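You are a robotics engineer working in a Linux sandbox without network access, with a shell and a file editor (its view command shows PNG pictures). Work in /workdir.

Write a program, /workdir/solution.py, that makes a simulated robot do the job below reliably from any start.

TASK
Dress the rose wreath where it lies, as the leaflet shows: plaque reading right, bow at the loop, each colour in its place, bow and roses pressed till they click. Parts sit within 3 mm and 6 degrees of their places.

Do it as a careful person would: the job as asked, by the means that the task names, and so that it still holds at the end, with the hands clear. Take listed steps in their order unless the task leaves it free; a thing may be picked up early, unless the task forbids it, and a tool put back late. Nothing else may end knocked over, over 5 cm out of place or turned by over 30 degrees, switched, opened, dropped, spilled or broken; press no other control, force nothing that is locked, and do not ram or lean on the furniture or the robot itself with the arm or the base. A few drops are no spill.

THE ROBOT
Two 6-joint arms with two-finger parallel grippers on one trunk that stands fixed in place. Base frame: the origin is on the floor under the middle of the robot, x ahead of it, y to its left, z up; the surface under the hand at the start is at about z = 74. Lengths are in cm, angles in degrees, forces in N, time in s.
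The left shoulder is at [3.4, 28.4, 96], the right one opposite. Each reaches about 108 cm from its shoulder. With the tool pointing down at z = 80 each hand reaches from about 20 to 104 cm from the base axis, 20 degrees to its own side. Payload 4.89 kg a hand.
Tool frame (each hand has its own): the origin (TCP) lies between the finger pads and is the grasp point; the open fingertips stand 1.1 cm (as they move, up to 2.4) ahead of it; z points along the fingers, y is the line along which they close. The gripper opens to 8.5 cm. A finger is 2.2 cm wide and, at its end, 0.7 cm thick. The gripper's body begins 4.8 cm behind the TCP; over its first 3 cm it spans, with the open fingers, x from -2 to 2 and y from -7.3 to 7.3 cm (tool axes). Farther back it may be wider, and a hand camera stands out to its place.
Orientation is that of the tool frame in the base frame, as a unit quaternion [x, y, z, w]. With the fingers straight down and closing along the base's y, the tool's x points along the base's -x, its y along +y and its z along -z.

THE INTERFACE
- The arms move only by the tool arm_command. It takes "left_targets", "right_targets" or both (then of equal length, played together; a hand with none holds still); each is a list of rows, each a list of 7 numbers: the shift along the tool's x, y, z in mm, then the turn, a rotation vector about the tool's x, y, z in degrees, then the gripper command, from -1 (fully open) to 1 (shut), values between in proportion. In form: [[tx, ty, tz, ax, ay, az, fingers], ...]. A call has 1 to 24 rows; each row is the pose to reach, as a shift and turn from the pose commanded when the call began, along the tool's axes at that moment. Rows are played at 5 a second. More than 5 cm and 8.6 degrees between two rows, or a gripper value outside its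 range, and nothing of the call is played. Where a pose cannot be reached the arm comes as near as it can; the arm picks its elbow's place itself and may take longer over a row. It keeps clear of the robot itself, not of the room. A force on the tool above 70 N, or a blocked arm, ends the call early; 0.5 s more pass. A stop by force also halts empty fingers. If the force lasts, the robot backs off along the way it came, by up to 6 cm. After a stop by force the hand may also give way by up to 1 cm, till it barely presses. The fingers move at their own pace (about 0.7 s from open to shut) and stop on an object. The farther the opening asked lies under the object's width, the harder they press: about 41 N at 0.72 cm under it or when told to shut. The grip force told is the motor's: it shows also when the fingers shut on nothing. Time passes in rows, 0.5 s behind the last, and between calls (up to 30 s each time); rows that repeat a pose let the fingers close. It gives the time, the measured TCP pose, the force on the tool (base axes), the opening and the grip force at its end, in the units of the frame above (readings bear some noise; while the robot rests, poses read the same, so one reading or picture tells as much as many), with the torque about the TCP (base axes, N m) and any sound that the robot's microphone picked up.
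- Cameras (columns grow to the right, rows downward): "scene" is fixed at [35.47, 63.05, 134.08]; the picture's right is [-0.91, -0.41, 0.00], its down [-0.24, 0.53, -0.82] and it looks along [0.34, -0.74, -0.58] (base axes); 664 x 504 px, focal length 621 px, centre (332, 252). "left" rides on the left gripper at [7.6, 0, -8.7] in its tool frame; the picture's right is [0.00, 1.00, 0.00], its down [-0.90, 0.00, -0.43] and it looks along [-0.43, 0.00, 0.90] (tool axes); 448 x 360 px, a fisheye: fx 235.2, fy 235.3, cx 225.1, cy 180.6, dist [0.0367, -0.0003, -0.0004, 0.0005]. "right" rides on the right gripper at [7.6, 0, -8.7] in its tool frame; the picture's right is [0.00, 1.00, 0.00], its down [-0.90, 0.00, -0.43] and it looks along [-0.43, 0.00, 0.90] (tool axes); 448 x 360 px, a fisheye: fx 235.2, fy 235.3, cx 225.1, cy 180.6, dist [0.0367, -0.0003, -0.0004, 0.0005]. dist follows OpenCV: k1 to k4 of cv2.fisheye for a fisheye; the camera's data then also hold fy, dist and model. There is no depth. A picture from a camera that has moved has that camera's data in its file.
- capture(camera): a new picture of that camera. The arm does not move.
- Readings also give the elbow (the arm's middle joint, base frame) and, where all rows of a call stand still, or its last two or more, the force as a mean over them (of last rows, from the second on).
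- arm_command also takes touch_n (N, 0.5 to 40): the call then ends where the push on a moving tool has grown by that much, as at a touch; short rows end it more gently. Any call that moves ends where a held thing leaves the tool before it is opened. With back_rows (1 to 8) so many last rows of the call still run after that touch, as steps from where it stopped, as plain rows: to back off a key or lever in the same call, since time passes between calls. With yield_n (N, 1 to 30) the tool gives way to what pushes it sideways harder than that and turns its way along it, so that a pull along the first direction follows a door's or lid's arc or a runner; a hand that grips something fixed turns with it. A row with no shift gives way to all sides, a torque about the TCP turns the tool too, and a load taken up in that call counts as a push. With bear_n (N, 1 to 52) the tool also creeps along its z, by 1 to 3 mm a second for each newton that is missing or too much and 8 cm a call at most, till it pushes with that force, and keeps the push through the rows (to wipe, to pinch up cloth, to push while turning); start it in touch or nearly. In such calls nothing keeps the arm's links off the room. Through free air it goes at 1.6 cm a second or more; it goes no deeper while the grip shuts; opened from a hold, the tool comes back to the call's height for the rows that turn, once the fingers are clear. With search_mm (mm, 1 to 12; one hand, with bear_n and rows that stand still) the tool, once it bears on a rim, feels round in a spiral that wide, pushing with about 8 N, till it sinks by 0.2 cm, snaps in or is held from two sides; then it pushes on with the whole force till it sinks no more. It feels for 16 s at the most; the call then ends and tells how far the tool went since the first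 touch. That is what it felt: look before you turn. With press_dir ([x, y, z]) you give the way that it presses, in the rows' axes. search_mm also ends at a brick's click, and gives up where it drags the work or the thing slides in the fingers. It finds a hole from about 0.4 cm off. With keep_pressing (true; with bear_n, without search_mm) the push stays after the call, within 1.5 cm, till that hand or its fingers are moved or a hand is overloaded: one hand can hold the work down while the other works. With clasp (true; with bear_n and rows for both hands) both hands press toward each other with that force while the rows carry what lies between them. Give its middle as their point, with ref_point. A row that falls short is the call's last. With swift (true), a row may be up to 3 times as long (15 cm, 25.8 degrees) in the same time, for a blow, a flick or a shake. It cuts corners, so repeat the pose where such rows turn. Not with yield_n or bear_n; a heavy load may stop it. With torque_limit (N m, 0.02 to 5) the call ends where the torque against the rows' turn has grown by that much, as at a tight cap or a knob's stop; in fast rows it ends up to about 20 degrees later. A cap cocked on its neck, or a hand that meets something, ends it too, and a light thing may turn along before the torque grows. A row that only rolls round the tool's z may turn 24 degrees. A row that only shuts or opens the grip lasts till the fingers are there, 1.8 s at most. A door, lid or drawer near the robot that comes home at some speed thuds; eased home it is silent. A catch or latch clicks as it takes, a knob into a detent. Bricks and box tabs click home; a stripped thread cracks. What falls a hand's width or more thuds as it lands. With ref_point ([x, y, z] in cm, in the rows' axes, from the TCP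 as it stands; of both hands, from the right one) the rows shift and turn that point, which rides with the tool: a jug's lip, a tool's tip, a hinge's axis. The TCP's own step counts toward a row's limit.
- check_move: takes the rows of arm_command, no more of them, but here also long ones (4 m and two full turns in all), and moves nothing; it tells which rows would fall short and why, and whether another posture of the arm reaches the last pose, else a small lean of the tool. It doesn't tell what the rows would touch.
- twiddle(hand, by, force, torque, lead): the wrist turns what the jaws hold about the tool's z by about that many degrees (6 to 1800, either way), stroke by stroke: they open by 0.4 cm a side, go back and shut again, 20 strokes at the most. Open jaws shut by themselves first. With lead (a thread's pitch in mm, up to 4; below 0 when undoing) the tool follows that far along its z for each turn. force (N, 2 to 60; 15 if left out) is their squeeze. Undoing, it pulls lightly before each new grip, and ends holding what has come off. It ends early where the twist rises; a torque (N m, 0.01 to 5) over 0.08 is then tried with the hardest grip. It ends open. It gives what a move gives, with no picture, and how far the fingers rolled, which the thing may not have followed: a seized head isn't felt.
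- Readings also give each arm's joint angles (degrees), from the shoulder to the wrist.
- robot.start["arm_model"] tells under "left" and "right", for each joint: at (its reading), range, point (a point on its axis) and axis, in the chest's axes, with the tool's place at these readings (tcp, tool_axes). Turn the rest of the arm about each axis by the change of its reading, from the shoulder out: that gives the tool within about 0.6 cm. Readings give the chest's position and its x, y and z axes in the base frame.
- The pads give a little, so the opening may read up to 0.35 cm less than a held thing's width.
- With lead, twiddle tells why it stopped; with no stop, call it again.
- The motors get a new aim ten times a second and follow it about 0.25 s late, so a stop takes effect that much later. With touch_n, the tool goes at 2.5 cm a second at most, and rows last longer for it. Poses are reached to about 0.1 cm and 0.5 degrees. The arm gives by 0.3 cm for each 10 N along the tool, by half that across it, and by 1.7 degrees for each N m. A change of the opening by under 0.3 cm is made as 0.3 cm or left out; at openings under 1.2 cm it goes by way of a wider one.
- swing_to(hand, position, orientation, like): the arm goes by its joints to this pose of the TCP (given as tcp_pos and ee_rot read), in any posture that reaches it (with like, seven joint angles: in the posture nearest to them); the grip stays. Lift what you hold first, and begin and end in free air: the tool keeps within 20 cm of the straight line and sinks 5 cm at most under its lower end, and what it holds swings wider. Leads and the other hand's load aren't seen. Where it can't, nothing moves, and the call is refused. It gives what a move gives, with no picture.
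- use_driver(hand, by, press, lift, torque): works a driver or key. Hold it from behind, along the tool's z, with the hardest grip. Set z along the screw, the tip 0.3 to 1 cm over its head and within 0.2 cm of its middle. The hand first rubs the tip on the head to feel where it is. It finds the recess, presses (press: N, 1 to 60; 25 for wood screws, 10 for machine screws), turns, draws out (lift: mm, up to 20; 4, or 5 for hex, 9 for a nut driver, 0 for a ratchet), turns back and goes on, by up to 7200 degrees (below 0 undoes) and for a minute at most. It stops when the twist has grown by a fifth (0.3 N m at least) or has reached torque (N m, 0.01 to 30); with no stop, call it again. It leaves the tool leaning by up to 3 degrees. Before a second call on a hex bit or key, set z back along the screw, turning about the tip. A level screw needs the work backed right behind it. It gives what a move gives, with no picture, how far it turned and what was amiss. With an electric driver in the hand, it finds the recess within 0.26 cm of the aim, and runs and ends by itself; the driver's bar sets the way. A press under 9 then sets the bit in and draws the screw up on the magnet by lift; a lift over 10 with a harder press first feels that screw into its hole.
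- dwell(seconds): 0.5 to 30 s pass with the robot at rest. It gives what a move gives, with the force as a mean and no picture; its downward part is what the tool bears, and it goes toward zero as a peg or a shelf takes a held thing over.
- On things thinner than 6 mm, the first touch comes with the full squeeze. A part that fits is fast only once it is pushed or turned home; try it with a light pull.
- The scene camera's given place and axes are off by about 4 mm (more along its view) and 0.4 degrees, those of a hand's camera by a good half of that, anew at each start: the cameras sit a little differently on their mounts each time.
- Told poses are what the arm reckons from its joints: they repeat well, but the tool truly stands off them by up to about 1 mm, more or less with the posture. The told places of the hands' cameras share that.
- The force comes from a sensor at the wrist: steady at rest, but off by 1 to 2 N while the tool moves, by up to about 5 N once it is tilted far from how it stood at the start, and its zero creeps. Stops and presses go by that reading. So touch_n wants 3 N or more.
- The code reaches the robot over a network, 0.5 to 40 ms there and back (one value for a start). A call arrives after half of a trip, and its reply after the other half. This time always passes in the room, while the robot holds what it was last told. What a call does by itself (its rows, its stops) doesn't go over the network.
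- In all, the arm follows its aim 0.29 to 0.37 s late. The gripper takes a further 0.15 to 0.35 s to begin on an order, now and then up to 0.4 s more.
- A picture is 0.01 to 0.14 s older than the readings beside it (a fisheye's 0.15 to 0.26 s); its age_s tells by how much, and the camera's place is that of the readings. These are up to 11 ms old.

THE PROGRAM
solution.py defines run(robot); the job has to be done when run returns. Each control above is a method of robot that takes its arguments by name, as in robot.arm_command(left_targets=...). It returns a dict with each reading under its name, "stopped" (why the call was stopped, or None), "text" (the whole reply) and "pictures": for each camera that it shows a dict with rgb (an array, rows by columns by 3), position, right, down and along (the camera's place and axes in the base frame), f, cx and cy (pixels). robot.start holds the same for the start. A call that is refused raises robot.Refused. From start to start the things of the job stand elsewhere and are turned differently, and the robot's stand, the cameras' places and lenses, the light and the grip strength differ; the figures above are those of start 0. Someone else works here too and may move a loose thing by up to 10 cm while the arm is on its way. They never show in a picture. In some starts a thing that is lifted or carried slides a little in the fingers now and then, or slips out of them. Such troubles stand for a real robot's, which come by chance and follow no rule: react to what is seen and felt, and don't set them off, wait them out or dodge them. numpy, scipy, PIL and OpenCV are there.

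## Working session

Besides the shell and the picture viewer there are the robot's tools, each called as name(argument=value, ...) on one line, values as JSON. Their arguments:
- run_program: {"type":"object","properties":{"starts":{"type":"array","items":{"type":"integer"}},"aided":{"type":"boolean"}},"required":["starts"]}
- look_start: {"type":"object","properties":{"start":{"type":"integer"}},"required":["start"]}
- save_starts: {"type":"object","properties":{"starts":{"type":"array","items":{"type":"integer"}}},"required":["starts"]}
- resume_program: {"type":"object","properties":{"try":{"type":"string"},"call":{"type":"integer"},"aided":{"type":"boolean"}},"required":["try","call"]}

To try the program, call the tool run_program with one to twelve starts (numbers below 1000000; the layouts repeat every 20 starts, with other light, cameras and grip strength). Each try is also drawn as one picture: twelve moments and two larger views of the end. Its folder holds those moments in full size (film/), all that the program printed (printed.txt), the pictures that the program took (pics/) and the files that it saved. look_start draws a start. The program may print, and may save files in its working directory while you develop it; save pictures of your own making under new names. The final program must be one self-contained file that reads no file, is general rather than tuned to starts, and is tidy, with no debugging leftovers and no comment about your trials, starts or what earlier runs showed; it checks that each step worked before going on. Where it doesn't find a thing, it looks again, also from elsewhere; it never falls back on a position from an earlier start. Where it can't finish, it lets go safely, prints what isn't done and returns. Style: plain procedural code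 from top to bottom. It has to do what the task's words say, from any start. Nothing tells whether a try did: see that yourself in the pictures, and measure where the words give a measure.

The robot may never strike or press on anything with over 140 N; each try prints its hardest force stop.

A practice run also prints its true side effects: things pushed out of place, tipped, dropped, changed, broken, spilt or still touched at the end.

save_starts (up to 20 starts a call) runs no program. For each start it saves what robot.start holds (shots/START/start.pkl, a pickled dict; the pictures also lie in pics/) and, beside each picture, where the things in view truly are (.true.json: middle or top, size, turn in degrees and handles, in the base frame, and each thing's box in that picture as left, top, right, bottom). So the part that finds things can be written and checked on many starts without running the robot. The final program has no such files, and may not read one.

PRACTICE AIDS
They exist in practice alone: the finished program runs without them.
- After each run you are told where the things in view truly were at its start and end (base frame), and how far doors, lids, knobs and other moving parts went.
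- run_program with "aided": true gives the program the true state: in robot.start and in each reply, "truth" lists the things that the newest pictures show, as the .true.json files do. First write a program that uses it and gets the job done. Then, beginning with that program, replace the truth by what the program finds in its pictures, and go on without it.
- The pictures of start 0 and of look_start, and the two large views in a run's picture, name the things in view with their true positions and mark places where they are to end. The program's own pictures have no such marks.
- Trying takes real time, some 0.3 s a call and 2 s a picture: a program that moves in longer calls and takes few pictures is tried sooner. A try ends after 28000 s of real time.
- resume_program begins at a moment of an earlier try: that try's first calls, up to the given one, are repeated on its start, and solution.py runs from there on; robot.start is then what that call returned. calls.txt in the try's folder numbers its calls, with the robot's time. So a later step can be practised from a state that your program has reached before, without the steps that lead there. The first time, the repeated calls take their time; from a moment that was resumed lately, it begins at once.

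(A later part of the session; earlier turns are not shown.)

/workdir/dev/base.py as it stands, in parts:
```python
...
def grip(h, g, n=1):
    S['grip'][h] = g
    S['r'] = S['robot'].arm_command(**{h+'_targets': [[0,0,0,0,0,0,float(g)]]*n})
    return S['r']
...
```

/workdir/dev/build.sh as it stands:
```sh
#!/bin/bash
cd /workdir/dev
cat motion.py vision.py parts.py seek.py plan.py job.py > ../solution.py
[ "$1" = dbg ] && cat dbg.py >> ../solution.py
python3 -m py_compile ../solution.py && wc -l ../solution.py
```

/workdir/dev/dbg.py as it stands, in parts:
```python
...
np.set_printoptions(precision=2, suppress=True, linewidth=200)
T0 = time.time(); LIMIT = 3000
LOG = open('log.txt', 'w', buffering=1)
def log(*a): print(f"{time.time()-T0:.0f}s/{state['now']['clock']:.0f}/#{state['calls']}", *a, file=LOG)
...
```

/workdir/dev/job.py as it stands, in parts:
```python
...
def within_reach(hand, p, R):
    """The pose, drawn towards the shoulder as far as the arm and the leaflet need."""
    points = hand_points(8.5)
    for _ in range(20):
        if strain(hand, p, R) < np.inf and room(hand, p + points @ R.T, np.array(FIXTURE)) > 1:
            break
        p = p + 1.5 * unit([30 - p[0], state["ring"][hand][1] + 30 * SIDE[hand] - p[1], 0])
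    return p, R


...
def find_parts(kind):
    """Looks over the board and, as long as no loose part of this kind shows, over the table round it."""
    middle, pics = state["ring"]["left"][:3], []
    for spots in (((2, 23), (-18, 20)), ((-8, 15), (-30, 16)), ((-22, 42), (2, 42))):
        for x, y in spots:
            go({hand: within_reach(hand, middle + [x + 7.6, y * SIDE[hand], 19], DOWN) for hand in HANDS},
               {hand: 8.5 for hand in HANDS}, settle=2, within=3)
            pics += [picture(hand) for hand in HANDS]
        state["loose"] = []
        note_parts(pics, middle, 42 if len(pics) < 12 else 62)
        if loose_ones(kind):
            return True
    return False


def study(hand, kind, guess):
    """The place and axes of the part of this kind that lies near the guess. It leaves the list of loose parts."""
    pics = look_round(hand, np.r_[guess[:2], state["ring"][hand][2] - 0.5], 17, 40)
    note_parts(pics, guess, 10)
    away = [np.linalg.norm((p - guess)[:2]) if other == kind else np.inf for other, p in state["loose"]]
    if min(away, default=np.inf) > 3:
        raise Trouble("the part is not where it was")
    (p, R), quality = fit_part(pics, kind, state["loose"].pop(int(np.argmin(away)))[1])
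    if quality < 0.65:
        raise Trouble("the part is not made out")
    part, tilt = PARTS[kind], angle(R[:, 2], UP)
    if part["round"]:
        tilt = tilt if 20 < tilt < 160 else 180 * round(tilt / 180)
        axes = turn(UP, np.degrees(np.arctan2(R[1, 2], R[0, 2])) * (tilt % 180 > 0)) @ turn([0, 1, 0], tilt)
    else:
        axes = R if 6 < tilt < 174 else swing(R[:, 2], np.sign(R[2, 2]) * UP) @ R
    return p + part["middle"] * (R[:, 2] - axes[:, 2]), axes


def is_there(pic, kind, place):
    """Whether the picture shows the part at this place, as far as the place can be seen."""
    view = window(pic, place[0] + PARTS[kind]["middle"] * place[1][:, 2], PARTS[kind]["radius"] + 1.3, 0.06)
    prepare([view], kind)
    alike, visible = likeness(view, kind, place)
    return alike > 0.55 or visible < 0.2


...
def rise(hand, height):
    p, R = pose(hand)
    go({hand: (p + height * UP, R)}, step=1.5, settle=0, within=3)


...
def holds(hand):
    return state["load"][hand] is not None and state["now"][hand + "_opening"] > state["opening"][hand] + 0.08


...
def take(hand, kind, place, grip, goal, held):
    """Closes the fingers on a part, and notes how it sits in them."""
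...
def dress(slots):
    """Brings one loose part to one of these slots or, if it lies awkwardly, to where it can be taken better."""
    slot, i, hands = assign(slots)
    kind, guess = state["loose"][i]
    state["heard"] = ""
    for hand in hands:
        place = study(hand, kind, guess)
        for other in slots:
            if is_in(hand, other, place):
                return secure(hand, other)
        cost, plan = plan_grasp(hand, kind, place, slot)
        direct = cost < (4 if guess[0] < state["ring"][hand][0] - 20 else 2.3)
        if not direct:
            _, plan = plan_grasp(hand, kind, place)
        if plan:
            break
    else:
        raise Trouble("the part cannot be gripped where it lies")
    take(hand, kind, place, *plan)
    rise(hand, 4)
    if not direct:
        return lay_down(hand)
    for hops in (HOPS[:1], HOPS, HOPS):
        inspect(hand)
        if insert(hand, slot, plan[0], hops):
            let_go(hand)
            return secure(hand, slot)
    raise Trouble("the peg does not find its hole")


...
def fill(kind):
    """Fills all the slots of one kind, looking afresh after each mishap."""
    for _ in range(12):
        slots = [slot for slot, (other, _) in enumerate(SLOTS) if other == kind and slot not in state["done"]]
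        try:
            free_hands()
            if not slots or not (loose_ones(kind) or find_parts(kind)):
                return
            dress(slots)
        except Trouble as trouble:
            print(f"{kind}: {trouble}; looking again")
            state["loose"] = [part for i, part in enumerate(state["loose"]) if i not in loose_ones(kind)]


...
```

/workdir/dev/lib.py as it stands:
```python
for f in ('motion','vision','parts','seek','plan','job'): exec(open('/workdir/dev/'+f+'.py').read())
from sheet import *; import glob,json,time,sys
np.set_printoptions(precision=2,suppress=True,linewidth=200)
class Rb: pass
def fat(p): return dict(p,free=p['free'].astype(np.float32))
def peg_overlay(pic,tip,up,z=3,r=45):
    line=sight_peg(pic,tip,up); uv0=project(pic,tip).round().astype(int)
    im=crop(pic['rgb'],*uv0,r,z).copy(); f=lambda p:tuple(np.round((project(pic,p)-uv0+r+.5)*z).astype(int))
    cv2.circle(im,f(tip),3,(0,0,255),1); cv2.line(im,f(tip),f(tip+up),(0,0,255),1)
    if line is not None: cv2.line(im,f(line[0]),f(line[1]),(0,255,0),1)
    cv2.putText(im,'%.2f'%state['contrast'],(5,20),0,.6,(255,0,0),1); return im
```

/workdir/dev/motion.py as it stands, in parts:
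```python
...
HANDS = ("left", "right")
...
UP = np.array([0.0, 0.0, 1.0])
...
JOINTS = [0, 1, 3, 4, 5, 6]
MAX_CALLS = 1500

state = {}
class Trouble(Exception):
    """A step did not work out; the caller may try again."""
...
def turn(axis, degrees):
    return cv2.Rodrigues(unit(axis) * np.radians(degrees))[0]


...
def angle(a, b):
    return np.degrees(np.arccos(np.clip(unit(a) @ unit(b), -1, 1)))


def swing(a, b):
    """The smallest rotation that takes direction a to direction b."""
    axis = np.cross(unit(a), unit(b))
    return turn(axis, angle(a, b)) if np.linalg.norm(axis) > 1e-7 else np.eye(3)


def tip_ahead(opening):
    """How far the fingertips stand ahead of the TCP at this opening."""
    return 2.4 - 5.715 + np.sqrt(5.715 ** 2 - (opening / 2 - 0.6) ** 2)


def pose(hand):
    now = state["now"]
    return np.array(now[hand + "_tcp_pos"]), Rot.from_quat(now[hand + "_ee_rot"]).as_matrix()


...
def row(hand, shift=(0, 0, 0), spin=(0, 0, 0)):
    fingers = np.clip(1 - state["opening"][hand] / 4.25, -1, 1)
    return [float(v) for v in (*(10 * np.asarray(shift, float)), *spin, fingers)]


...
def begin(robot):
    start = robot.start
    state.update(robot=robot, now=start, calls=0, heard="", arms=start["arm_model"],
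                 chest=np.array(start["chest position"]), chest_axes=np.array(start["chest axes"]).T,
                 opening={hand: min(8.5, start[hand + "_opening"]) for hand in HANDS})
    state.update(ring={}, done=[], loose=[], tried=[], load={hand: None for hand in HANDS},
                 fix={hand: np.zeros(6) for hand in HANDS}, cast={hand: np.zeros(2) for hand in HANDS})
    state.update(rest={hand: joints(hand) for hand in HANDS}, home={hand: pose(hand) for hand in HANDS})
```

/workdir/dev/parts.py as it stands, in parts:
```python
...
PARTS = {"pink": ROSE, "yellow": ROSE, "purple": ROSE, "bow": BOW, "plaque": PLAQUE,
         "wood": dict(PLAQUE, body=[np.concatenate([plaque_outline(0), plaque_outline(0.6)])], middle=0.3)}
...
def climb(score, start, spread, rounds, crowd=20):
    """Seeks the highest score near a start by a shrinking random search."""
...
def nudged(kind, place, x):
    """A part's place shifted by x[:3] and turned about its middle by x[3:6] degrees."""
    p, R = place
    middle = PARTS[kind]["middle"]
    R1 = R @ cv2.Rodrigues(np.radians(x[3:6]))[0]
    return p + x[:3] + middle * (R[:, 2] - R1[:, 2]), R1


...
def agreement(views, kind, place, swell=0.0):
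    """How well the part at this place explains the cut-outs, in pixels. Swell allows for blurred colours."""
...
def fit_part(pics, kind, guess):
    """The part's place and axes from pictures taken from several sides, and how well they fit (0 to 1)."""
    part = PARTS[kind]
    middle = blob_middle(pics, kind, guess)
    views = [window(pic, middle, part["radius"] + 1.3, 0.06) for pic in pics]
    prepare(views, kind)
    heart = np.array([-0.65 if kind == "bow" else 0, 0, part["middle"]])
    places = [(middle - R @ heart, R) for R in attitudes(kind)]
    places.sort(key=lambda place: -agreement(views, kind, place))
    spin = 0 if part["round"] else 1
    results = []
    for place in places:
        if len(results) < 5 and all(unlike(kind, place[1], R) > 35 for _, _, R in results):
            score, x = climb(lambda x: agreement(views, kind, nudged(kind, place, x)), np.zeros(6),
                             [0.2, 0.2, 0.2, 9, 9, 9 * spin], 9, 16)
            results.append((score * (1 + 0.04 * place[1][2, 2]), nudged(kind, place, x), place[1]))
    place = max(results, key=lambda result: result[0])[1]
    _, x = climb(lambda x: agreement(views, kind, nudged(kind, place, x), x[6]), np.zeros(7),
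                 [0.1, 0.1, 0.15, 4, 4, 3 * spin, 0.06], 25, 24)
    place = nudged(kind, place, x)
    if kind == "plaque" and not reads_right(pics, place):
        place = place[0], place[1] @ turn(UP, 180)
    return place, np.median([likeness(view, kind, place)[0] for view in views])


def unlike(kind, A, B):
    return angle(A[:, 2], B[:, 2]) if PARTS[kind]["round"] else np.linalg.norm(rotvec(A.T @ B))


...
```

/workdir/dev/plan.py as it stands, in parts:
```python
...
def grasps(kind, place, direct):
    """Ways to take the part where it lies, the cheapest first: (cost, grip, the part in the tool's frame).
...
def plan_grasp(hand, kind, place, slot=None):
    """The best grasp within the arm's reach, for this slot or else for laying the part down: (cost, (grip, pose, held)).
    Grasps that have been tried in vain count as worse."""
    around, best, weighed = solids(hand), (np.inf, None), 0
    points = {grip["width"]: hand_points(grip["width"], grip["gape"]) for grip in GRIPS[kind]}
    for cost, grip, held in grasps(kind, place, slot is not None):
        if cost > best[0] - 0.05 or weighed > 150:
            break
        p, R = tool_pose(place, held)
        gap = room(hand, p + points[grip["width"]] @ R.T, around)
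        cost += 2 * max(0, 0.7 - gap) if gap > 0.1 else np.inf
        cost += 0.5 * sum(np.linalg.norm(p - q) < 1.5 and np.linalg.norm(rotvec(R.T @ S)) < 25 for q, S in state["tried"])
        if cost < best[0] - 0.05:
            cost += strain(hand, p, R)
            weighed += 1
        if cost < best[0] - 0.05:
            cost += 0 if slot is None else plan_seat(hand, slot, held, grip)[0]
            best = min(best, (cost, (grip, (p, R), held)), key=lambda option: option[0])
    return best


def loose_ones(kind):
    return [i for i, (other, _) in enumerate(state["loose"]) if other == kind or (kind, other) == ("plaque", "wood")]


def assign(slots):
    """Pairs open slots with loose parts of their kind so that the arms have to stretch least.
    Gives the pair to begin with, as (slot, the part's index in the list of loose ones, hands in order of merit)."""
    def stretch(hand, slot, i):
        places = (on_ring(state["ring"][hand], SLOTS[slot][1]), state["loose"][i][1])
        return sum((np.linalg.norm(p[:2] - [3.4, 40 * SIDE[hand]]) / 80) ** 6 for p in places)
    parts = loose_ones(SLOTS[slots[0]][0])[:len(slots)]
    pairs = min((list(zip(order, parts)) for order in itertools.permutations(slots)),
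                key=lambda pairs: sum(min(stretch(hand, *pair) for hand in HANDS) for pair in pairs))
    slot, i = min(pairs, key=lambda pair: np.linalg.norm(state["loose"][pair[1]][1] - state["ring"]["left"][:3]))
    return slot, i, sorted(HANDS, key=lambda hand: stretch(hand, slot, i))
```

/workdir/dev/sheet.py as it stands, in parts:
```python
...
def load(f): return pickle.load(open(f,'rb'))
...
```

View /tmp/a.png

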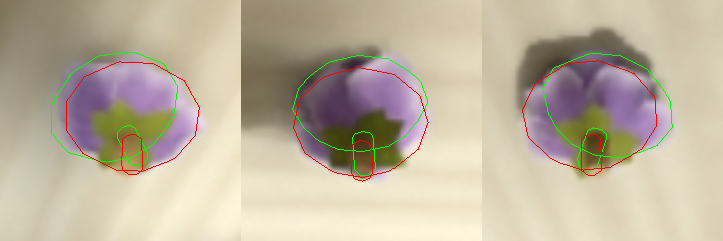

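```bash
cd /workdir/dev; cat > edit.py <<'E'
def sub(f, a, b):
    s = open(f).read(); assert s.count(a) == 1, (f, s.count(a), a); open(f, 'w').write(s.replace(a, b))
E
python3 - <<'E'
from edit import sub
sub('parts.py', '''    place = nudged(kind, place, x)
    if kind == "plaque" and''', '''    place = nudged(kind, place, x)
    up = place[1][:, 2]
    if abs(up[2]) > (0.9 if part["round"] else 0.993):
        level = swing(up, np.sign(up[2]) * UP) @ place[1]
        place = place[0] + part["middle"] * (up - level[:, 2]), level
        _, x = climb(lambda x: agreement(views, kind, nudged(kind, place, x), x[6]), np.zeros(7),
                     [0.12, 0.12, 0.12, 0, 0, 1.5 * spin, 0.06], 15)
        place = nudged(kind, place, x)
    if kind == "plaque" and''')
sub('parts.py', '''how well they fit (0 to 1)."""''', '''how well they fit (0 to 1).
    A part that seems nearly level is taken to be level."""''')
s = open('job.py').read(); i = s.index('    (p, R), quality = fit_part('); j = s.index('def is_there')
open('job.py', 'w').write(s[:i] + '''    (p, R), quality = fit_part(pics, kind, state["loose"].pop(int(np.argmin(away)))[1])
    if quality < 0.6:
        raise Trouble("the part is not made out")
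    if PARTS[kind]["round"]:
        R = turn(UP, np.degrees(np.arctan2(R[1, 2], R[0, 2]))) @ turn([0, 1, 0], angle(R[:, 2], UP))
    return p, R


''' + s[j:])
# memory of places where things went wrong
sub('motion.py', 'loose=[], tried=[],', 'loose=[], tried=[], snags=[],')
sub('motion.py', 'MAX_CALLS = 1500', 'MAX_CALLS = 2500')
sub('plan.py', '''def loose_ones(kind):
    return [i for i, (other, _) in enumerate(state["loose"]) if other == kind or (kind, other) == ("plaque", "wood")]
''', '''def snags(i):
    """How often a loose part, or what looks like one, has been studied in vain where it lies."""
    return sum(np.linalg.norm((state["loose"][i][1] - p)[:2]) < 2.5 for p in state["snags"])


def loose_ones(kind):
    """The indices of the loose parts of a kind, the least troublesome first."""
    return sorted((i for i, (other, _) in enumerate(state["loose"]) if other == kind or (kind, other) == ("plaque", "wood")), key=snags)
''')
sub('plan.py', '''    slot, i = min(pairs, key=lambda pair: np.linalg.norm(state["loose"][pair[1]][1] - state["ring"]["left"][:3]))''',
 '''    slot, i = min(pairs, key=lambda pair: np.linalg.norm(state["loose"][pair[1]][1] - state["ring"]["left"][:3]) + 15 * snags(pair[1]))''')
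sub('job.py', '''        if loose_ones(kind):
            return True
    return False
''', '''        if any(snags(i) < 2 for i in loose_ones(kind)):
            break
    return bool(loose_ones(kind))
''')
sub('job.py', '''    state["heard"] = ""
    for hand in hands:
''', '''    state["heard"] = ""
    state["snags"].append(guess)
    for hand in hands:
''')
sub('job.py', '''    take(hand, kind, place, *plan)
    rise(hand, 4)
''', '''    take(hand, kind, place, *plan)
    state["snags"].pop()
    rise(hand, 4)
''')
sub('job.py', "    for _ in range(12):\n", "    for _ in range(20):\n")
sub('plan.py', "for cost, grip, held in grasps(kind, place, slot is not None):", "for cost, grip, held in grasps(kind, place, slot is not None)[:12000]:")
E
cat >> dbg.py <<'E'
DROP = float('__DROP__')
_call2 = call; RNG = np.random.default_rng(int(time.time() * 1e6) % 2 ** 31)
def call(control, **a):
    for h in HANDS:
        rows = a.get(h + '_targets')
        if DROP and rows and len(a) == 1 and state['load'][h] and holds(h) and len(rows) > 2 and pose(h)[0][2] > 77.5:
            p, R = pose(h); C = state['ring'][h][:3]
            for k, r in enumerate(rows):
                q = p + R @ np.array(r[:3]) / 10
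                rate = DROP * (4 if np.linalg.norm((q - C)[:2]) < 11 else 2 if q[0] > C[0] - 12 else .5)
                if RNG.random() < .2 * rate and state.get('drops', 0) < 9:
                    state['drops'] = state.get('drops', 0) + 1
                    rows = [list(x) for x in (rows + [rows[-1]] * 3)[:k + 3]][:24]
                    for x in rows[k:]: x[6] = max(-1, x[6] - .35)
                    _call2(control, **{h + '_targets': rows}); log('FAKE DROP', state['load'][h][0], (q - C).round(1))
                    r = _call2(control, **{h + '_targets': [row(h)] * 3})
                    return dict(r, stopped='fake drop')
    return _call2(control, **a)
E
sed -i 's|cat dbg.py >> ../solution.py|sed "s/__DROP__/${2:-0}/" dbg.py >> ../solution.py|' build.sh; ./build.sh dbg 0.02; cat > t25.py <<'E'
# plans for awkward places
exec(open('lib.py').read())
rb=Rb(); rb.start=load('../shots/13/start.pkl'); begin(rb); C=np.array([70.9,8.5,76.2])
state.update(ring={h:np.r_[C,0] for h in HANDS},done=[0,1,2,3,4,5,6])
def show(name,kind,place):
    o=[]
    for slot in (7 if PARTS[kind]['round'] else 1 if kind=='bow' else 0,None):
        t=time.time(); c,g=plan_grasp('left',kind,place,slot)
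        if g: grip,(p,R),held=g; gc=held[0]+held[1]@np.array(grip['point']); o.append(f"c{c:.1f} w{grip['width']} l{angle(R[:,2],-UP):.0f}+{angle(held[1][:,2],-UP):.0f} b{tip_ahead(grip['width'])-gc[2]:.2f} s{gc[0]:.1f} ({time.time()-t:.0f}s)")
        else: o.append(f'NONE ({time.time()-t:.0f}s)')
    print(name,o,flush=True)
for x in (-3.5,3.5):
  for az in (0,45,90,180):
    R=turn(UP,az)@turn([0,1,0],51); show(f'opening {x} az{az}','yellow',(C+[x,0,-.05]-.95*R[:,2],R))
  R=turn([0,1,0],180); show(f'opening {x} upside','yellow',(C+[x,0,.4],R))
show('table upside','yellow',(C+[-22,0,-.4],turn([0,1,0],180)))
show('wood','wood',(C+[-22,0,-1.6],turn([0,1,0],180)))
E
timeout 500 python3 t25.py
```

```text
1412 ../solution.py
opening -3.5 az0 ['c2.7 w3.3 l26+25 b0.30 s0.0 (0s)', 'c2.3 w3.3 l24+27 b0.30 s-0.5 (1s)']
opening -3.5 az45 ['NONE (1s)', 'NONE (3s)']
opening -3.5 az90 ['NONE (1s)', 'NONE (3s)']
opening -3.5 az180 ['c3.6 w3.3 l26+25 b0.15 s0.5 (1s)', 'c2.4 w3.3 l30+81 b0.30 s0.0 (1s)']
opening -3.5 upside ['NONE (0s)', 'c5.3 w0.5 l45+135 b0.30 s-0.7 (0s)']
opening 3.5 az0 ['NONE (1s)', 'c2.4 w3.3 l30+81 b0.30 s0.0 (2s)']
opening 3.5 az45 ['NONE (1s)', 'NONE (3s)']
opening 3.5 az90 ['NONE (1s)', 'NONE (3s)']
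opening 3.5 az180 ['c2.9 w3.3 l31+20 b0.30 s0.0 (1s)', 'c3.0 w3.3 l24+27 b0.10 s-0.0 (2s)']
opening 3.5 upside ['NONE (0s)', 'c5.3 w0.5 l45+135 b0.30 s0.7 (0s)']
table upside ['NONE (0s)', 'c5.3 w0.5 l45+135 b0.30 s-0.7 (0s)']
wood ['NONE (0s)', 'c8.3 w0.5 l45+135 b0.30 s-0.7 (0s)']
```

```bash
cd /workdir/dev; sed -i 's/LIMIT = 3000/LIMIT = 3400/' dbg.py; ./build.sh dbg 0.02
```

```text
1412 ../solution.py
```

run_program(starts=[3,4,6,7,8,9,10,11], aided=true)

```text
start 3: the program ran to its end; ended at 1159 s after 639 calls; force stops 0; side effects: none; picture: runs/016_start3/film.png
truly, at the start (base frame, cm): welcome plaque middle [75.1, -6.1, 75.5], turned 14.0 degrees; pink wreath rose middle [60.6, -19.2, 76.2], turned 23.0 degrees; yellow wreath rose middle [50.7, 17.1, 75.4], turned -173.0 degrees; purple wreath rose middle [66.4, 29.5, 76.5], turned -90.0 degrees; pink wreath rose middle [66.4, 23.5, 76.5], turned -90.0 degrees; yellow wreath rose middle [69.3, -12.7, 75.8], turned -25.0 degrees; purple wreath rose middle [52.3, -6.9, 75.4], turned -115.0 degrees; pink wreath rose middle [52.3, 31.1, 75.4], turned -23.0 degrees; yellow wreath rose middle [66.4, -6.5, 76.5], turned -90.0 degrees; card bow middle [76.6, 26.3, 76.2], turned -90.0 degrees; wreath ring middle [67.3, 8.5, 75.5], turned -90.0 degrees; wreath project board middle [68.9, 8.5, 75.0], turned -90.0 degrees
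truly, at the end (base frame, cm): welcome plaque middle [66.0, 8.3, 76.1], turned -91.0 degrees; pink wreath rose middle [59.0, 5.8, 76.6], turned 74.0 degrees; yellow wreath rose middle [59.0, 10.9, 76.6], turned 126.0 degrees; purple wreath rose middle [62.3, 2.0, 76.6], turned -129.0 degrees; pink wreath rose middle [71.6, 3.6, 76.6], turned -44.0 degrees; yellow wreath rose middle [67.3, 1.1, 76.6], turned 73.0 degrees; purple wreath rose middle [62.2, 14.8, 76.6], turned -60.0 degrees; pink wreath rose middle [67.2, 15.7, 76.6], turned -77.0 degrees; yellow wreath rose middle [71.6, 13.2, 76.6], turned -90.0 degrees; card bow middle [72.3, 8.4, 76.4], turned -90.0 degrees; wreath ring middle [67.4, 8.4, 75.5], turned -90.0 degrees; wreath project board middle [68.9, 8.5, 75.0], turned -90.0 degrees
plaque: the part is not where it was; looking again
plaque: the fingers closed on nothing; looking again
bow: a hand did not get to its goal (fake drop); looking again
pink: a hand did not get to its goal (fake drop); looking again
pink: a hand did not get to its goal (fake drop); looking again
pink: a hand did not get to its goal (fake drop); looking again
yellow: a hand did not get to its goal (fake drop); looking again
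yellow: the part is not where it was; looking again
yellow: a hand did not get to its goal (fake drop); looking again
yellow: a hand did not get to its goal (fake drop); looking again
purple: a hand did not get to its goal (fake drop); looking again
the wreath is dressed

start 4: the program ran to its end; ended at 1451 s after 764 calls; force stops 0; side effects: none; picture: runs/016_start4/film.png
truly, at the start (base frame, cm): welcome plaque middle [76.1, -19.4, 75.5], turned -166.0 degrees; pink wreath rose middle [54.4, -22.5, 76.5], turned -90.0 degrees; yellow wreath rose middle [48.6, 17.5, 75.4], turned -130.0 degrees; purple wreath rose middle [64.3, 20.3, 75.8], turned -158.0 degrees; pink wreath rose middle [61.4, 13.5, 76.5], turned -90.0 degrees; yellow wreath rose middle [68.1, -21.1, 76.2], turned 40.0 degrees; purple wreath rose middle [47.7, -16.7, 75.4], turned 38.0 degrees; pink wreath rose middle [54.0, 29.1, 76.2], turned 141.0 degrees; yellow wreath rose middle [61.4, -16.5, 76.5], turned -90.0 degrees; card bow middle [71.2, 19.8, 75.9], turned -128.0 degrees; wreath ring middle [62.3, -1.5, 75.5], turned -90.0 degrees; wreath project board middle [63.9, -1.5, 75.0], turned -90.0 degrees
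truly, at the end (base frame, cm): welcome plaque middle [60.9, -1.6, 76.1], turned -91.0 degrees; pink wreath rose middle [66.6, -6.3, 76.6], turned 106.0 degrees; yellow wreath rose middle [66.6, 3.2, 76.6], turned -121.0 degrees; purple wreath rose middle [57.3, 4.9, 76.6], turned -150.0 degrees; pink wreath rose middle [54.0, -4.0, 76.6], turned 75.0 degrees; yellow wreath rose middle [62.2, -8.8, 76.6], turned 75.0 degrees; purple wreath rose middle [57.2, -7.9, 76.6], turned -19.0 degrees; pink wreath rose middle [62.3, 5.8, 76.6], turned 31.0 degrees; yellow wreath rose middle [54.0, 1.1, 76.6], turned 106.0 degrees; card bow middle [67.3, -1.6, 76.4], turned -90.0 degrees; wreath ring middle [62.4, -1.5, 75.5], turned -90.0 degrees; wreath project board middle [63.9, -1.5, 75.0], turned -90.0 degrees
plaque: a hand did not get to its goal (fake drop); looking again
bow: a hand did not get to its goal (fake drop); looking again
pink: a hand did not get to its goal (stopped in row 7 (left hand): the held thing left the tool; the commanded pose is now the measured one); looking again
pink: a hand did not get to its goal (stopped in row 13 (right hand): the held thing left the tool; the commanded pose is now the measured one); looking again
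pink: a hand did not get to its goal (fake drop); looking again
pink: a hand did not get to its goal (stopped in row 6 (right hand): the held thing left the tool; the commanded pose is now the measured one); looking again
pink: a hand did not get to its goal (stopped in row 8 (left hand): the held thing left the tool; the commanded pose is now the measured one); looking again
yellow: a hand did not get to its goal (fake drop); looking again
yellow: a hand did not get to its goal (fake drop); looking again
yellow: the held part's pegs are not made out; looking again
yellow: the held part's pegs are not made out; looking again
yellow: a hand did not get to its goal (stopped in row 22 (left hand): the held thing left the tool; the commanded pose is now the measured one); looking again
yellow: a hand did not get to its goal (fake drop); looking again
the wreath is dressed

start 6: the program crashed; ended at 2588 s after 1343 calls; force stops 0; side effects: wreath rose7 is still touched; picture: runs/016_start6/film.png
truly, at the start (base frame, cm): welcome plaque middle [76.5, -14.3, 75.5], turned 177.0 degrees; pink wreath rose middle [51.7, -27.5, 76.2], turned -63.0 degrees; yellow wreath rose middle [46.4, 12.8, 75.4], turned 15.0 degrees; purple wreath rose middle [61.4, 19.5, 76.5], turned -90.0 degrees; pink wreath rose middle [61.4, 13.5, 76.5], turned -90.0 degrees; yellow wreath rose middle [64.9, -23.2, 76.2], turned -63.0 degrees; purple wreath rose middle [49.7, -17.2, 76.2], turned -84.0 degrees; pink wreath rose middle [49.3, 20.8, 76.2], turned -33.0 degrees; yellow wreath rose middle [61.4, -16.5, 76.5], turned -90.0 degrees; card bow middle [75.0, 17.7, 75.9], turned -3.0 degrees; wreath ring middle [62.3, -1.5, 75.5], turned -90.0 degrees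; wreath project board middle [63.9, -1.5, 75.0], turned -90.0 degrees; wreath leaflet middle [92.0, -0.8, 87.3], turned -91.0 degrees
truly, at the end (base frame, cm): welcome plaque middle [61.0, -1.5, 76.1], turned -90.0 degrees; pink wreath rose middle [66.6, -6.1, 76.6], turned -74.0 degrees; yellow wreath rose middle [66.5, 3.4, 76.6], turned 165.0 degrees; purple wreath rose middle [57.2, 4.9, 76.6], turned -75.0 degrees; pink wreath rose middle [62.1, 5.9, 76.6], turned 169.0 degrees; yellow wreath rose middle [62.3, -8.7, 76.6], turned 13.0 degrees; purple wreath rose middle [57.3, -7.9, 76.6], turned 91.0 degrees; pink wreath rose middle [54.0, -4.0, 76.6], turned -136.0 degrees; yellow wreath rose middle [35.9, 1.5, 83.4], turned 97.0 degrees; card bow middle [67.3, -1.4, 76.4], turned -90.0 degrees; wreath ring middle [62.4, -1.4, 75.5], turned -89.0 degrees; wreath project board middle [63.9, -1.5, 75.0], turned -90.0 degrees
ing again
yellow: the held part's pegs are not made out; looking again
yellow: a hand did not get to its goal (stopped in row 12 (left hand): the held thing left the tool; the commanded pose is now the measured one); looking again
yellow: a hand did not get to its goal (fake drop); looking again
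yellow: the held part's pegs are not made out; looking again
yellow: a hand did not get to its goal (stopped in row 16 (left hand): the held thing left the tool; the commanded pose is now the measured one); looking again
yellow: the held part's pegs are not made out; looking again
yellow: the held part's pegs are not made out; looking again
purple: a hand did not get to its goal (stopped in row 17 (right hand): the held thing left the tool; the commanded pose is now the measured one); looking again
purple: a hand did not get to its goal (fake drop); looking again
purple: a hand did not get to its goal (stopped in row 15 (right hand): the held thing left the tool; the commanded pose is now the measured one); looking again
purple: a hand did not get to its goal (fake drop); looking again
purple: a hand did not get to its goal (fake drop); looking again
purple: a hand did not get to its goal (stopped in row 1 (right hand): the held thing left the tool; the commanded pose is now the measured one); looking again
purple: a hand did not get to its goal (stopped in row 1 (right hand): the held thing left the tool; the commanded pose is now the measured one); looking again
purple: a hand did not get to its goal (stopped in row 1 (left hand): the held thing left the tool; the commanded pose is now the measured one); looking again
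purple: the fingers closed on nothing; looking again
purple: a hand did not get to its goal (stopped in row 1 (right hand): the held thing left the tool; the commanded pose is now the measured one); looking again
purple: a hand did not get to its goal (stopped in row 3 (left hand): the held thing left the tool; the commanded pose is now the measured one); looking again
purple: a hand did not get to its goal (stopped in row 3 (right hand): the held thing left the tool; the commanded pose is now the measured one); looking again
purple: a hand did not get to its goal (stopped in row 3 (right hand): the held thing left the tool; the commanded pose is now the measured one); looking again
purple: a hand did not get to its goal (stopped in row 3 (right hand): the held thing left the tool; the commanded pose is now the measured one); looking again
watchdog

start 7: the program ran to its end; ended at 1145 s after 604 calls; force stops 0; side effects: none; picture: runs/016_start7/film.png
truly, at the start (base frame, cm): welcome plaque middle [82.6, -4.3, 75.5], turned -101.0 degrees; pink wreath rose middle [56.5, -16.2, 76.2], turned 149.0 degrees; yellow wreath rose middle [52.4, 23.3, 75.4], turned 120.0 degrees; purple wreath rose middle [66.4, 29.5, 76.5], turned -90.0 degrees; pink wreath rose middle [66.4, 23.5, 76.5], turned -90.0 degrees; yellow wreath rose middle [66.4, -12.5, 76.5], turned -90.0 degrees; purple wreath rose middle [54.3, -6.9, 76.2], turned -116.0 degrees; pink wreath rose middle [58.6, 36.5, 76.2], turned -131.0 degrees; yellow wreath rose middle [73.0, -6.9, 76.2], turned 103.0 degrees; card bow middle [79.0, 25.8, 76.4], turned -56.0 degrees; wreath ring middle [67.3, 8.5, 75.5], turned -90.0 degrees; wreath project board middle [68.9, 8.5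, 75.0], turned -90.0 degrees
truly, at the end (base frame, cm): welcome plaque middle [66.0, 8.4, 76.1], turned -90.0 degrees; pink wreath rose middle [59.0, 5.9, 76.6], turned 171.0 degrees; yellow wreath rose middle [71.6, 13.2, 76.6], turned 90.0 degrees; purple wreath rose middle [62.3, 14.8, 76.6], turned -2.0 degrees; pink wreath rose middle [67.2, 15.7, 76.6], turned -120.0 degrees; yellow wreath rose middle [67.2, 1.1, 76.6], turned -16.0 degrees; purple wreath rose middle [62.3, 2.0, 76.6], turned 180.0 degrees; pink wreath rose middle [71.6, 3.7, 76.6], turned -85.0 degrees; yellow wreath rose middle [59.0, 11.0, 76.6], turned 105.0 degrees; card bow middle [72.3, 8.4, 76.4], turned -90.0 degrees; wreath ring middle [67.4, 8.4, 75.5], turned -90.0 degrees; wreath project board middle [68.9, 8.5, 75.0], turned -90.0 degrees
pink: a hand did not get to its goal (fake drop); looking again
pink: a hand did not get to its goal (stopped in row 3 (left hand): the held thing left the tool; the commanded pose is now the measured one); looking again
pink: a hand did not get to its goal (fake drop); looking again
pink: the part is not where it was; looking again
yellow: a hand did not get to its goal (fake drop); looking again
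purple: a hand did not get to its goal (fake drop); looking again
the wreath is dressed

start 8: the program crashed; ended at 2506 s after 1524 calls; force stops 0; side effects: none; picture: runs/016_start8/film.png
truly, at the start (base frame, cm): welcome plaque middle [79.1, -17.5, 75.5], turned -164.0 degrees; pink wreath rose middle [58.2, -25.3, 76.2], turned -112.0 degrees; yellow wreath rose middle [53.5, 18.7, 75.4], turned -164.0 degrees; purple wreath rose middle [66.4, 24.5, 76.5], turned -90.0 degrees; pink wreath rose middle [66.4, 18.5, 76.5], turned -90.0 degrees; yellow wreath rose middle [70.6, -18.2, 76.2], turned -110.0 degrees; purple wreath rose middle [59.4, -11.5, 76.5], turned -90.0 degrees; pink wreath rose middle [54.9, 24.3, 76.2], turned 162.0 degrees; yellow wreath rose middle [71.9, -9.5, 76.2], turned -105.0 degrees; card bow middle [79.2, 19.3, 75.9], turned -5.0 degrees; wreath ring middle [67.3, 3.5, 75.5], turned -90.0 degrees; wreath project board middle [68.9, 3.5, 75.0], turned -90.0 degrees
truly, at the end (base frame, cm): welcome plaque middle [65.9, 3.5, 76.1], turned -90.0 degrees; pink wreath rose middle [71.6, -1.3, 76.6], turned -7.0 degrees; yellow wreath rose middle [59.0, 6.0, 76.6], turned 133.0 degrees; purple wreath rose middle [62.3, 9.9, 76.6], turned -149.0 degrees; pink wreath rose middle [67.3, 10.8, 76.6], turned -76.0 degrees; yellow wreath rose middle [67.3, -3.8, 76.6], turned -89.0 degrees; purple wreath rose middle [62.3, -2.9, 76.6], turned -44.0 degrees; pink wreath rose middle [59.0, 1.0, 76.6], turned -135.0 degrees; yellow wreath rose middle [71.6, 8.3, 76.6], turned 180.0 degrees; card bow middle [69.5, 3.0, 76.7], turned -54.0 degrees; wreath ring middle [67.4, 3.5, 75.5], turned -90.0 degrees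; wreath project board middle [68.9, 3.5, 75.0], turned -90.0 degrees
in
bow: a hand did not get to its goal (fake drop); looking again
bow: the part cannot be gripped where it lies; looking again
bow: the part cannot be gripped where it lies; looking again
bow: the part cannot be gripped where it lies; looking again
bow: the part cannot be gripped where it lies; looking again
bow: the part cannot be gripped where it lies; looking again
bow: the part cannot be gripped where it lies; looking again
bow: the part cannot be gripped where it lies; looking again
bow: the part cannot be gripped where it lies; looking again
bow: the part cannot be gripped where it lies; looking again
bow: the part cannot be gripped where it lies; looking again
bow: the part cannot be gripped where it lies; looking again
bow: the part cannot be gripped where it lies; looking again
bow: the part cannot be gripped where it lies; looking again
bow: the part cannot be gripped where it lies; looking again
bow: the part cannot be gripped where it lies; looking again
bow: the part cannot be gripped where it lies; looking again
bow: the part cannot be gripped where it lies; looking again
pink: a hand did not get to its goal (fake drop); looking again
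pink: a hand did not get to its goal (fake drop); looking again
pink: a hand did not get to its goal (stopped in row 15 (left hand): the held thing left the tool; the commanded pose is now the measured one); looking again
pink: the fingers closed on nothing; looking again
yellow: a hand did not get to its goal (fake drop); looking again
yellow: a hand did not get to its goal (fake drop); looking again
yellow: the part cannot be brought to its place as it is held; looking again
purple: a hand did not get to its goal (stopped in row 14 (right hand): the held thing left the tool; the commanded pose is now the measured one); looking again
purple: a hand did not get to its goal (fake drop); looking again
purple: a hand did not get to its goal (fake drop); looking again
bow: the part cannot be gripped where it lies; looking again
bow: the part cannot be gripped where it lies; looking again
bow: the part cannot be gripped where it lies; looking again
bow: the part cannot be gripped where it lies; looking again
bow: the part cannot be gripped where it lies; looking again
bow: the part cannot be gripped where it lies; looking again
bow: the part cannot be gripped where it lies; looking again
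bow: the part cannot be gripped where it lies; looking again
bow: the part cannot be gripped where it lies; looking again
watchdog

start 9: the program ran to its end; ended at 993 s after 546 calls; force stops 0; side effects: none; picture: runs/016_start9/film.png
truly, at the start (base frame, cm): welcome plaque middle [81.6, -17.1, 75.5], turned 11.0 degrees; pink wreath rose middle [64.8, -26.2, 76.2], turned -88.0 degrees; yellow wreath rose middle [57.6, 21.5, 75.3], turned -67.0 degrees; purple wreath rose middle [71.4, 24.5, 76.5], turned -90.0 degrees; pink wreath rose middle [71.4, 18.5, 76.5], turned -90.0 degrees; yellow wreath rose middle [71.4, -17.5, 76.5], turned -90.0 degrees; purple wreath rose middle [60.8, -11.5, 76.2], turned 134.0 degrees; pink wreath rose middle [64.4, 24.5, 76.5], turned -90.0 degrees; yellow wreath rose middle [71.4, -11.5, 76.5], turned -90.0 degrees; card bow middle [76.5, 24.5, 76.4], turned 72.0 degrees; wreath ring middle [72.3, 3.5, 75.5], turned -90.0 degrees; wreath project board middle [73.9, 3.5, 75.0], turned -90.0 degrees
truly, at the end (base frame, cm): welcome plaque middle [70.9, 3.5, 76.1], turned -91.0 degrees; pink wreath rose middle [76.5, -1.2, 76.6], turned 7.0 degrees; yellow wreath rose middle [76.6, 8.3, 76.6], turned -30.0 degrees; purple wreath rose middle [67.2, 10.0, 76.6], turned -38.0 degrees; pink wreath rose middle [63.9, 1.1, 76.6], turned -93.0 degrees; yellow wreath rose middle [72.1, -3.7, 76.6], turned -18.0 degrees; purple wreath rose middle [67.1, -2.8, 76.6], turned 97.0 degrees; pink wreath rose middle [72.2, 10.9, 76.6], turned -96.0 degrees; yellow wreath rose middle [64.0, 6.2, 76.6], turned 166.0 degrees; card bow middle [77.3, 3.6, 76.4], turned -91.0 degrees; wreath ring middle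 [72.3, 3.6, 75.5], turned -91.0 degrees; wreath project board middle [73.9, 3.5, 75.0], turned -90.0 degrees
bow: a hand did not get to its goal (fake drop); looking again
bow: a hand did not get to its goal (fake drop); looking again
yellow: a hand did not get to its goal (fake drop); looking again
yellow: a hand did not get to its goal (fake drop); looking again
yellow: something is in the fingers' way; looking again
the wreath is dressed

start 10: the program ran to its end; ended at 931 s after 513 calls; force stops 0; side effects: none; picture: runs/016_start10/film.png
truly, at the start (base frame, cm): welcome plaque middle [66.7, -12.9, 75.5], turned -80.0 degrees; pink wreath rose middle [47.8, -19.6, 75.4], turned -110.0 degrees; yellow wreath rose middle [45.9, 22.8, 75.4], turned -33.0 degrees; purple wreath rose middle [61.4, 24.5, 76.5], turned -90.0 degrees; pink wreath rose middle [61.4, 18.5, 76.5], turned -90.0 degrees; yellow wreath rose middle [61.4, -17.5, 76.5], turned -90.0 degrees; purple wreath rose middle [44.8, -12.5, 75.4], turned -5.0 degrees; pink wreath rose middle [47.4, 31.0, 75.4], turned 76.0 degrees; yellow wreath rose middle [61.4, -11.5, 76.5], turned -90.0 degrees; card bow middle [67.4, 18.5, 75.9], turned -111.0 degrees; wreath ring middle [62.3, 3.5, 75.5], turned -90.0 degrees; wreath project board middle [63.9, 3.5, 75.0], turned -90.0 degrees; wreath leaflet middle [91.4, 5.4, 87.3], turned -88.0 degrees
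truly, at the end (base frame, cm): welcome plaque middle [60.9, 3.3, 76.1], turned -90.0 degrees; pink wreath rose middle [66.6, -1.4, 76.6], turned 179.0 degrees; yellow wreath rose middle [66.6, 8.1, 76.6], turned 179.0 degrees; purple wreath rose middle [57.2, 9.8, 76.6], turned -47.0 degrees; pink wreath rose middle [62.2, 10.7, 76.6], turned -123.0 degrees; yellow wreath rose middle [62.2, -3.9, 76.6], turned -89.0 degrees; purple wreath rose middle [57.2, -3.0, 76.6], turned -77.0 degrees; pink wreath rose middle [53.9, 0.9, 76.6], turned 111.0 degrees; yellow wreath rose middle [54.0, 6.0, 76.6], turned -31.0 degrees; card bow middle [67.3, 3.4, 76.4], turned -91.0 degrees; wreath ring middle [62.3, 3.4, 75.5], turned -90.0 degrees; wreath project board middle [63.9, 3.5, 75.0], turned -90.0 degrees; wreath leaflet middle [91.4, 5.4, 87.3], turned -88.0 degrees
pink: a hand did not get to its goal (fake drop); looking again
pink: a hand did not get to its goal (fake drop); looking again
pink: the fingers closed on nothing; looking again
yellow: a hand did not get to its goal (fake drop); looking again
yellow: a hand did not get to its goal (fake drop); looking again
the wreath is dressed

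start 11: the program ran to its end; ended at 1091 s after 574 calls; force stops 0; side effects: none; picture: runs/016_start11/film.png
truly, at the start (base frame, cm): welcome plaque middle [87.6, -7.4, 75.5], turned 179.0 degrees; pink wreath rose middle [64.0, -8.4, 76.2], turned 11.0 degrees; yellow wreath rose middle [69.4, 23.5, 76.5], turned -90.0 degrees; purple wreath rose middle [76.4, 29.5, 76.5], turned -90.0 degrees; pink wreath rose middle [76.4, 23.5, 76.5], turned -90.0 degrees; yellow wreath rose middle [76.4, -12.5, 76.5], turned -90.0 degrees; purple wreath rose middle [69.4, -6.5, 76.5], turned -90.0 degrees; pink wreath rose middle [68.6, 33.9, 76.2], turned 81.0 degrees; yellow wreath rose middle [76.4, -6.5, 76.5], turned -90.0 degrees; card bow middle [85.3, 23.2, 75.9], turned -102.0 degrees; wreath ring middle [77.3, 8.5, 75.5], turned -90.0 degrees; wreath project board middle [78.9, 8.5, 75.0], turned -90.0 degrees
truly, at the end (base frame, cm): welcome plaque middle [75.9, 8.5, 76.1], turned -90.0 degrees; pink wreath rose middle [68.9, 6.0, 76.6], turned 74.0 degrees; yellow wreath rose middle [68.9, 11.1, 76.6], turned -96.0 degrees; purple wreath rose middle [72.2, 15.0, 76.6], turned -59.0 degrees; pink wreath rose middle [81.5, 3.8, 76.6], turned -36.0 degrees; yellow wreath rose middle [77.1, 1.3, 76.6], turned 15.0 degrees; purple wreath rose middle [72.1, 2.1, 76.6], turned -150.0 degrees; pink wreath rose middle [77.1, 15.8, 76.6], turned -43.0 degrees; yellow wreath rose middle [81.5, 13.3, 76.6], turned -150.0 degrees; card bow middle [82.2, 8.5, 76.4], turned -90.0 degrees; wreath ring middle [77.3, 8.5, 75.5], turned -90.0 degrees; wreath project board middle [78.9, 8.5, 75.0], turned -90.0 degrees
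yellow: a hand did not get to its goal (fake drop); looking again
yellow: a hand did not get to its goal (fake drop); looking again
purple: a hand did not get to its goal (fake drop); looking again
purple: a hand did not get to its goal (fake drop); looking again
purple: a hand did not get to its goal (fake drop); looking again
purple: a hand did not get to its goal (fake drop); looking again
the wreath is dressed
```

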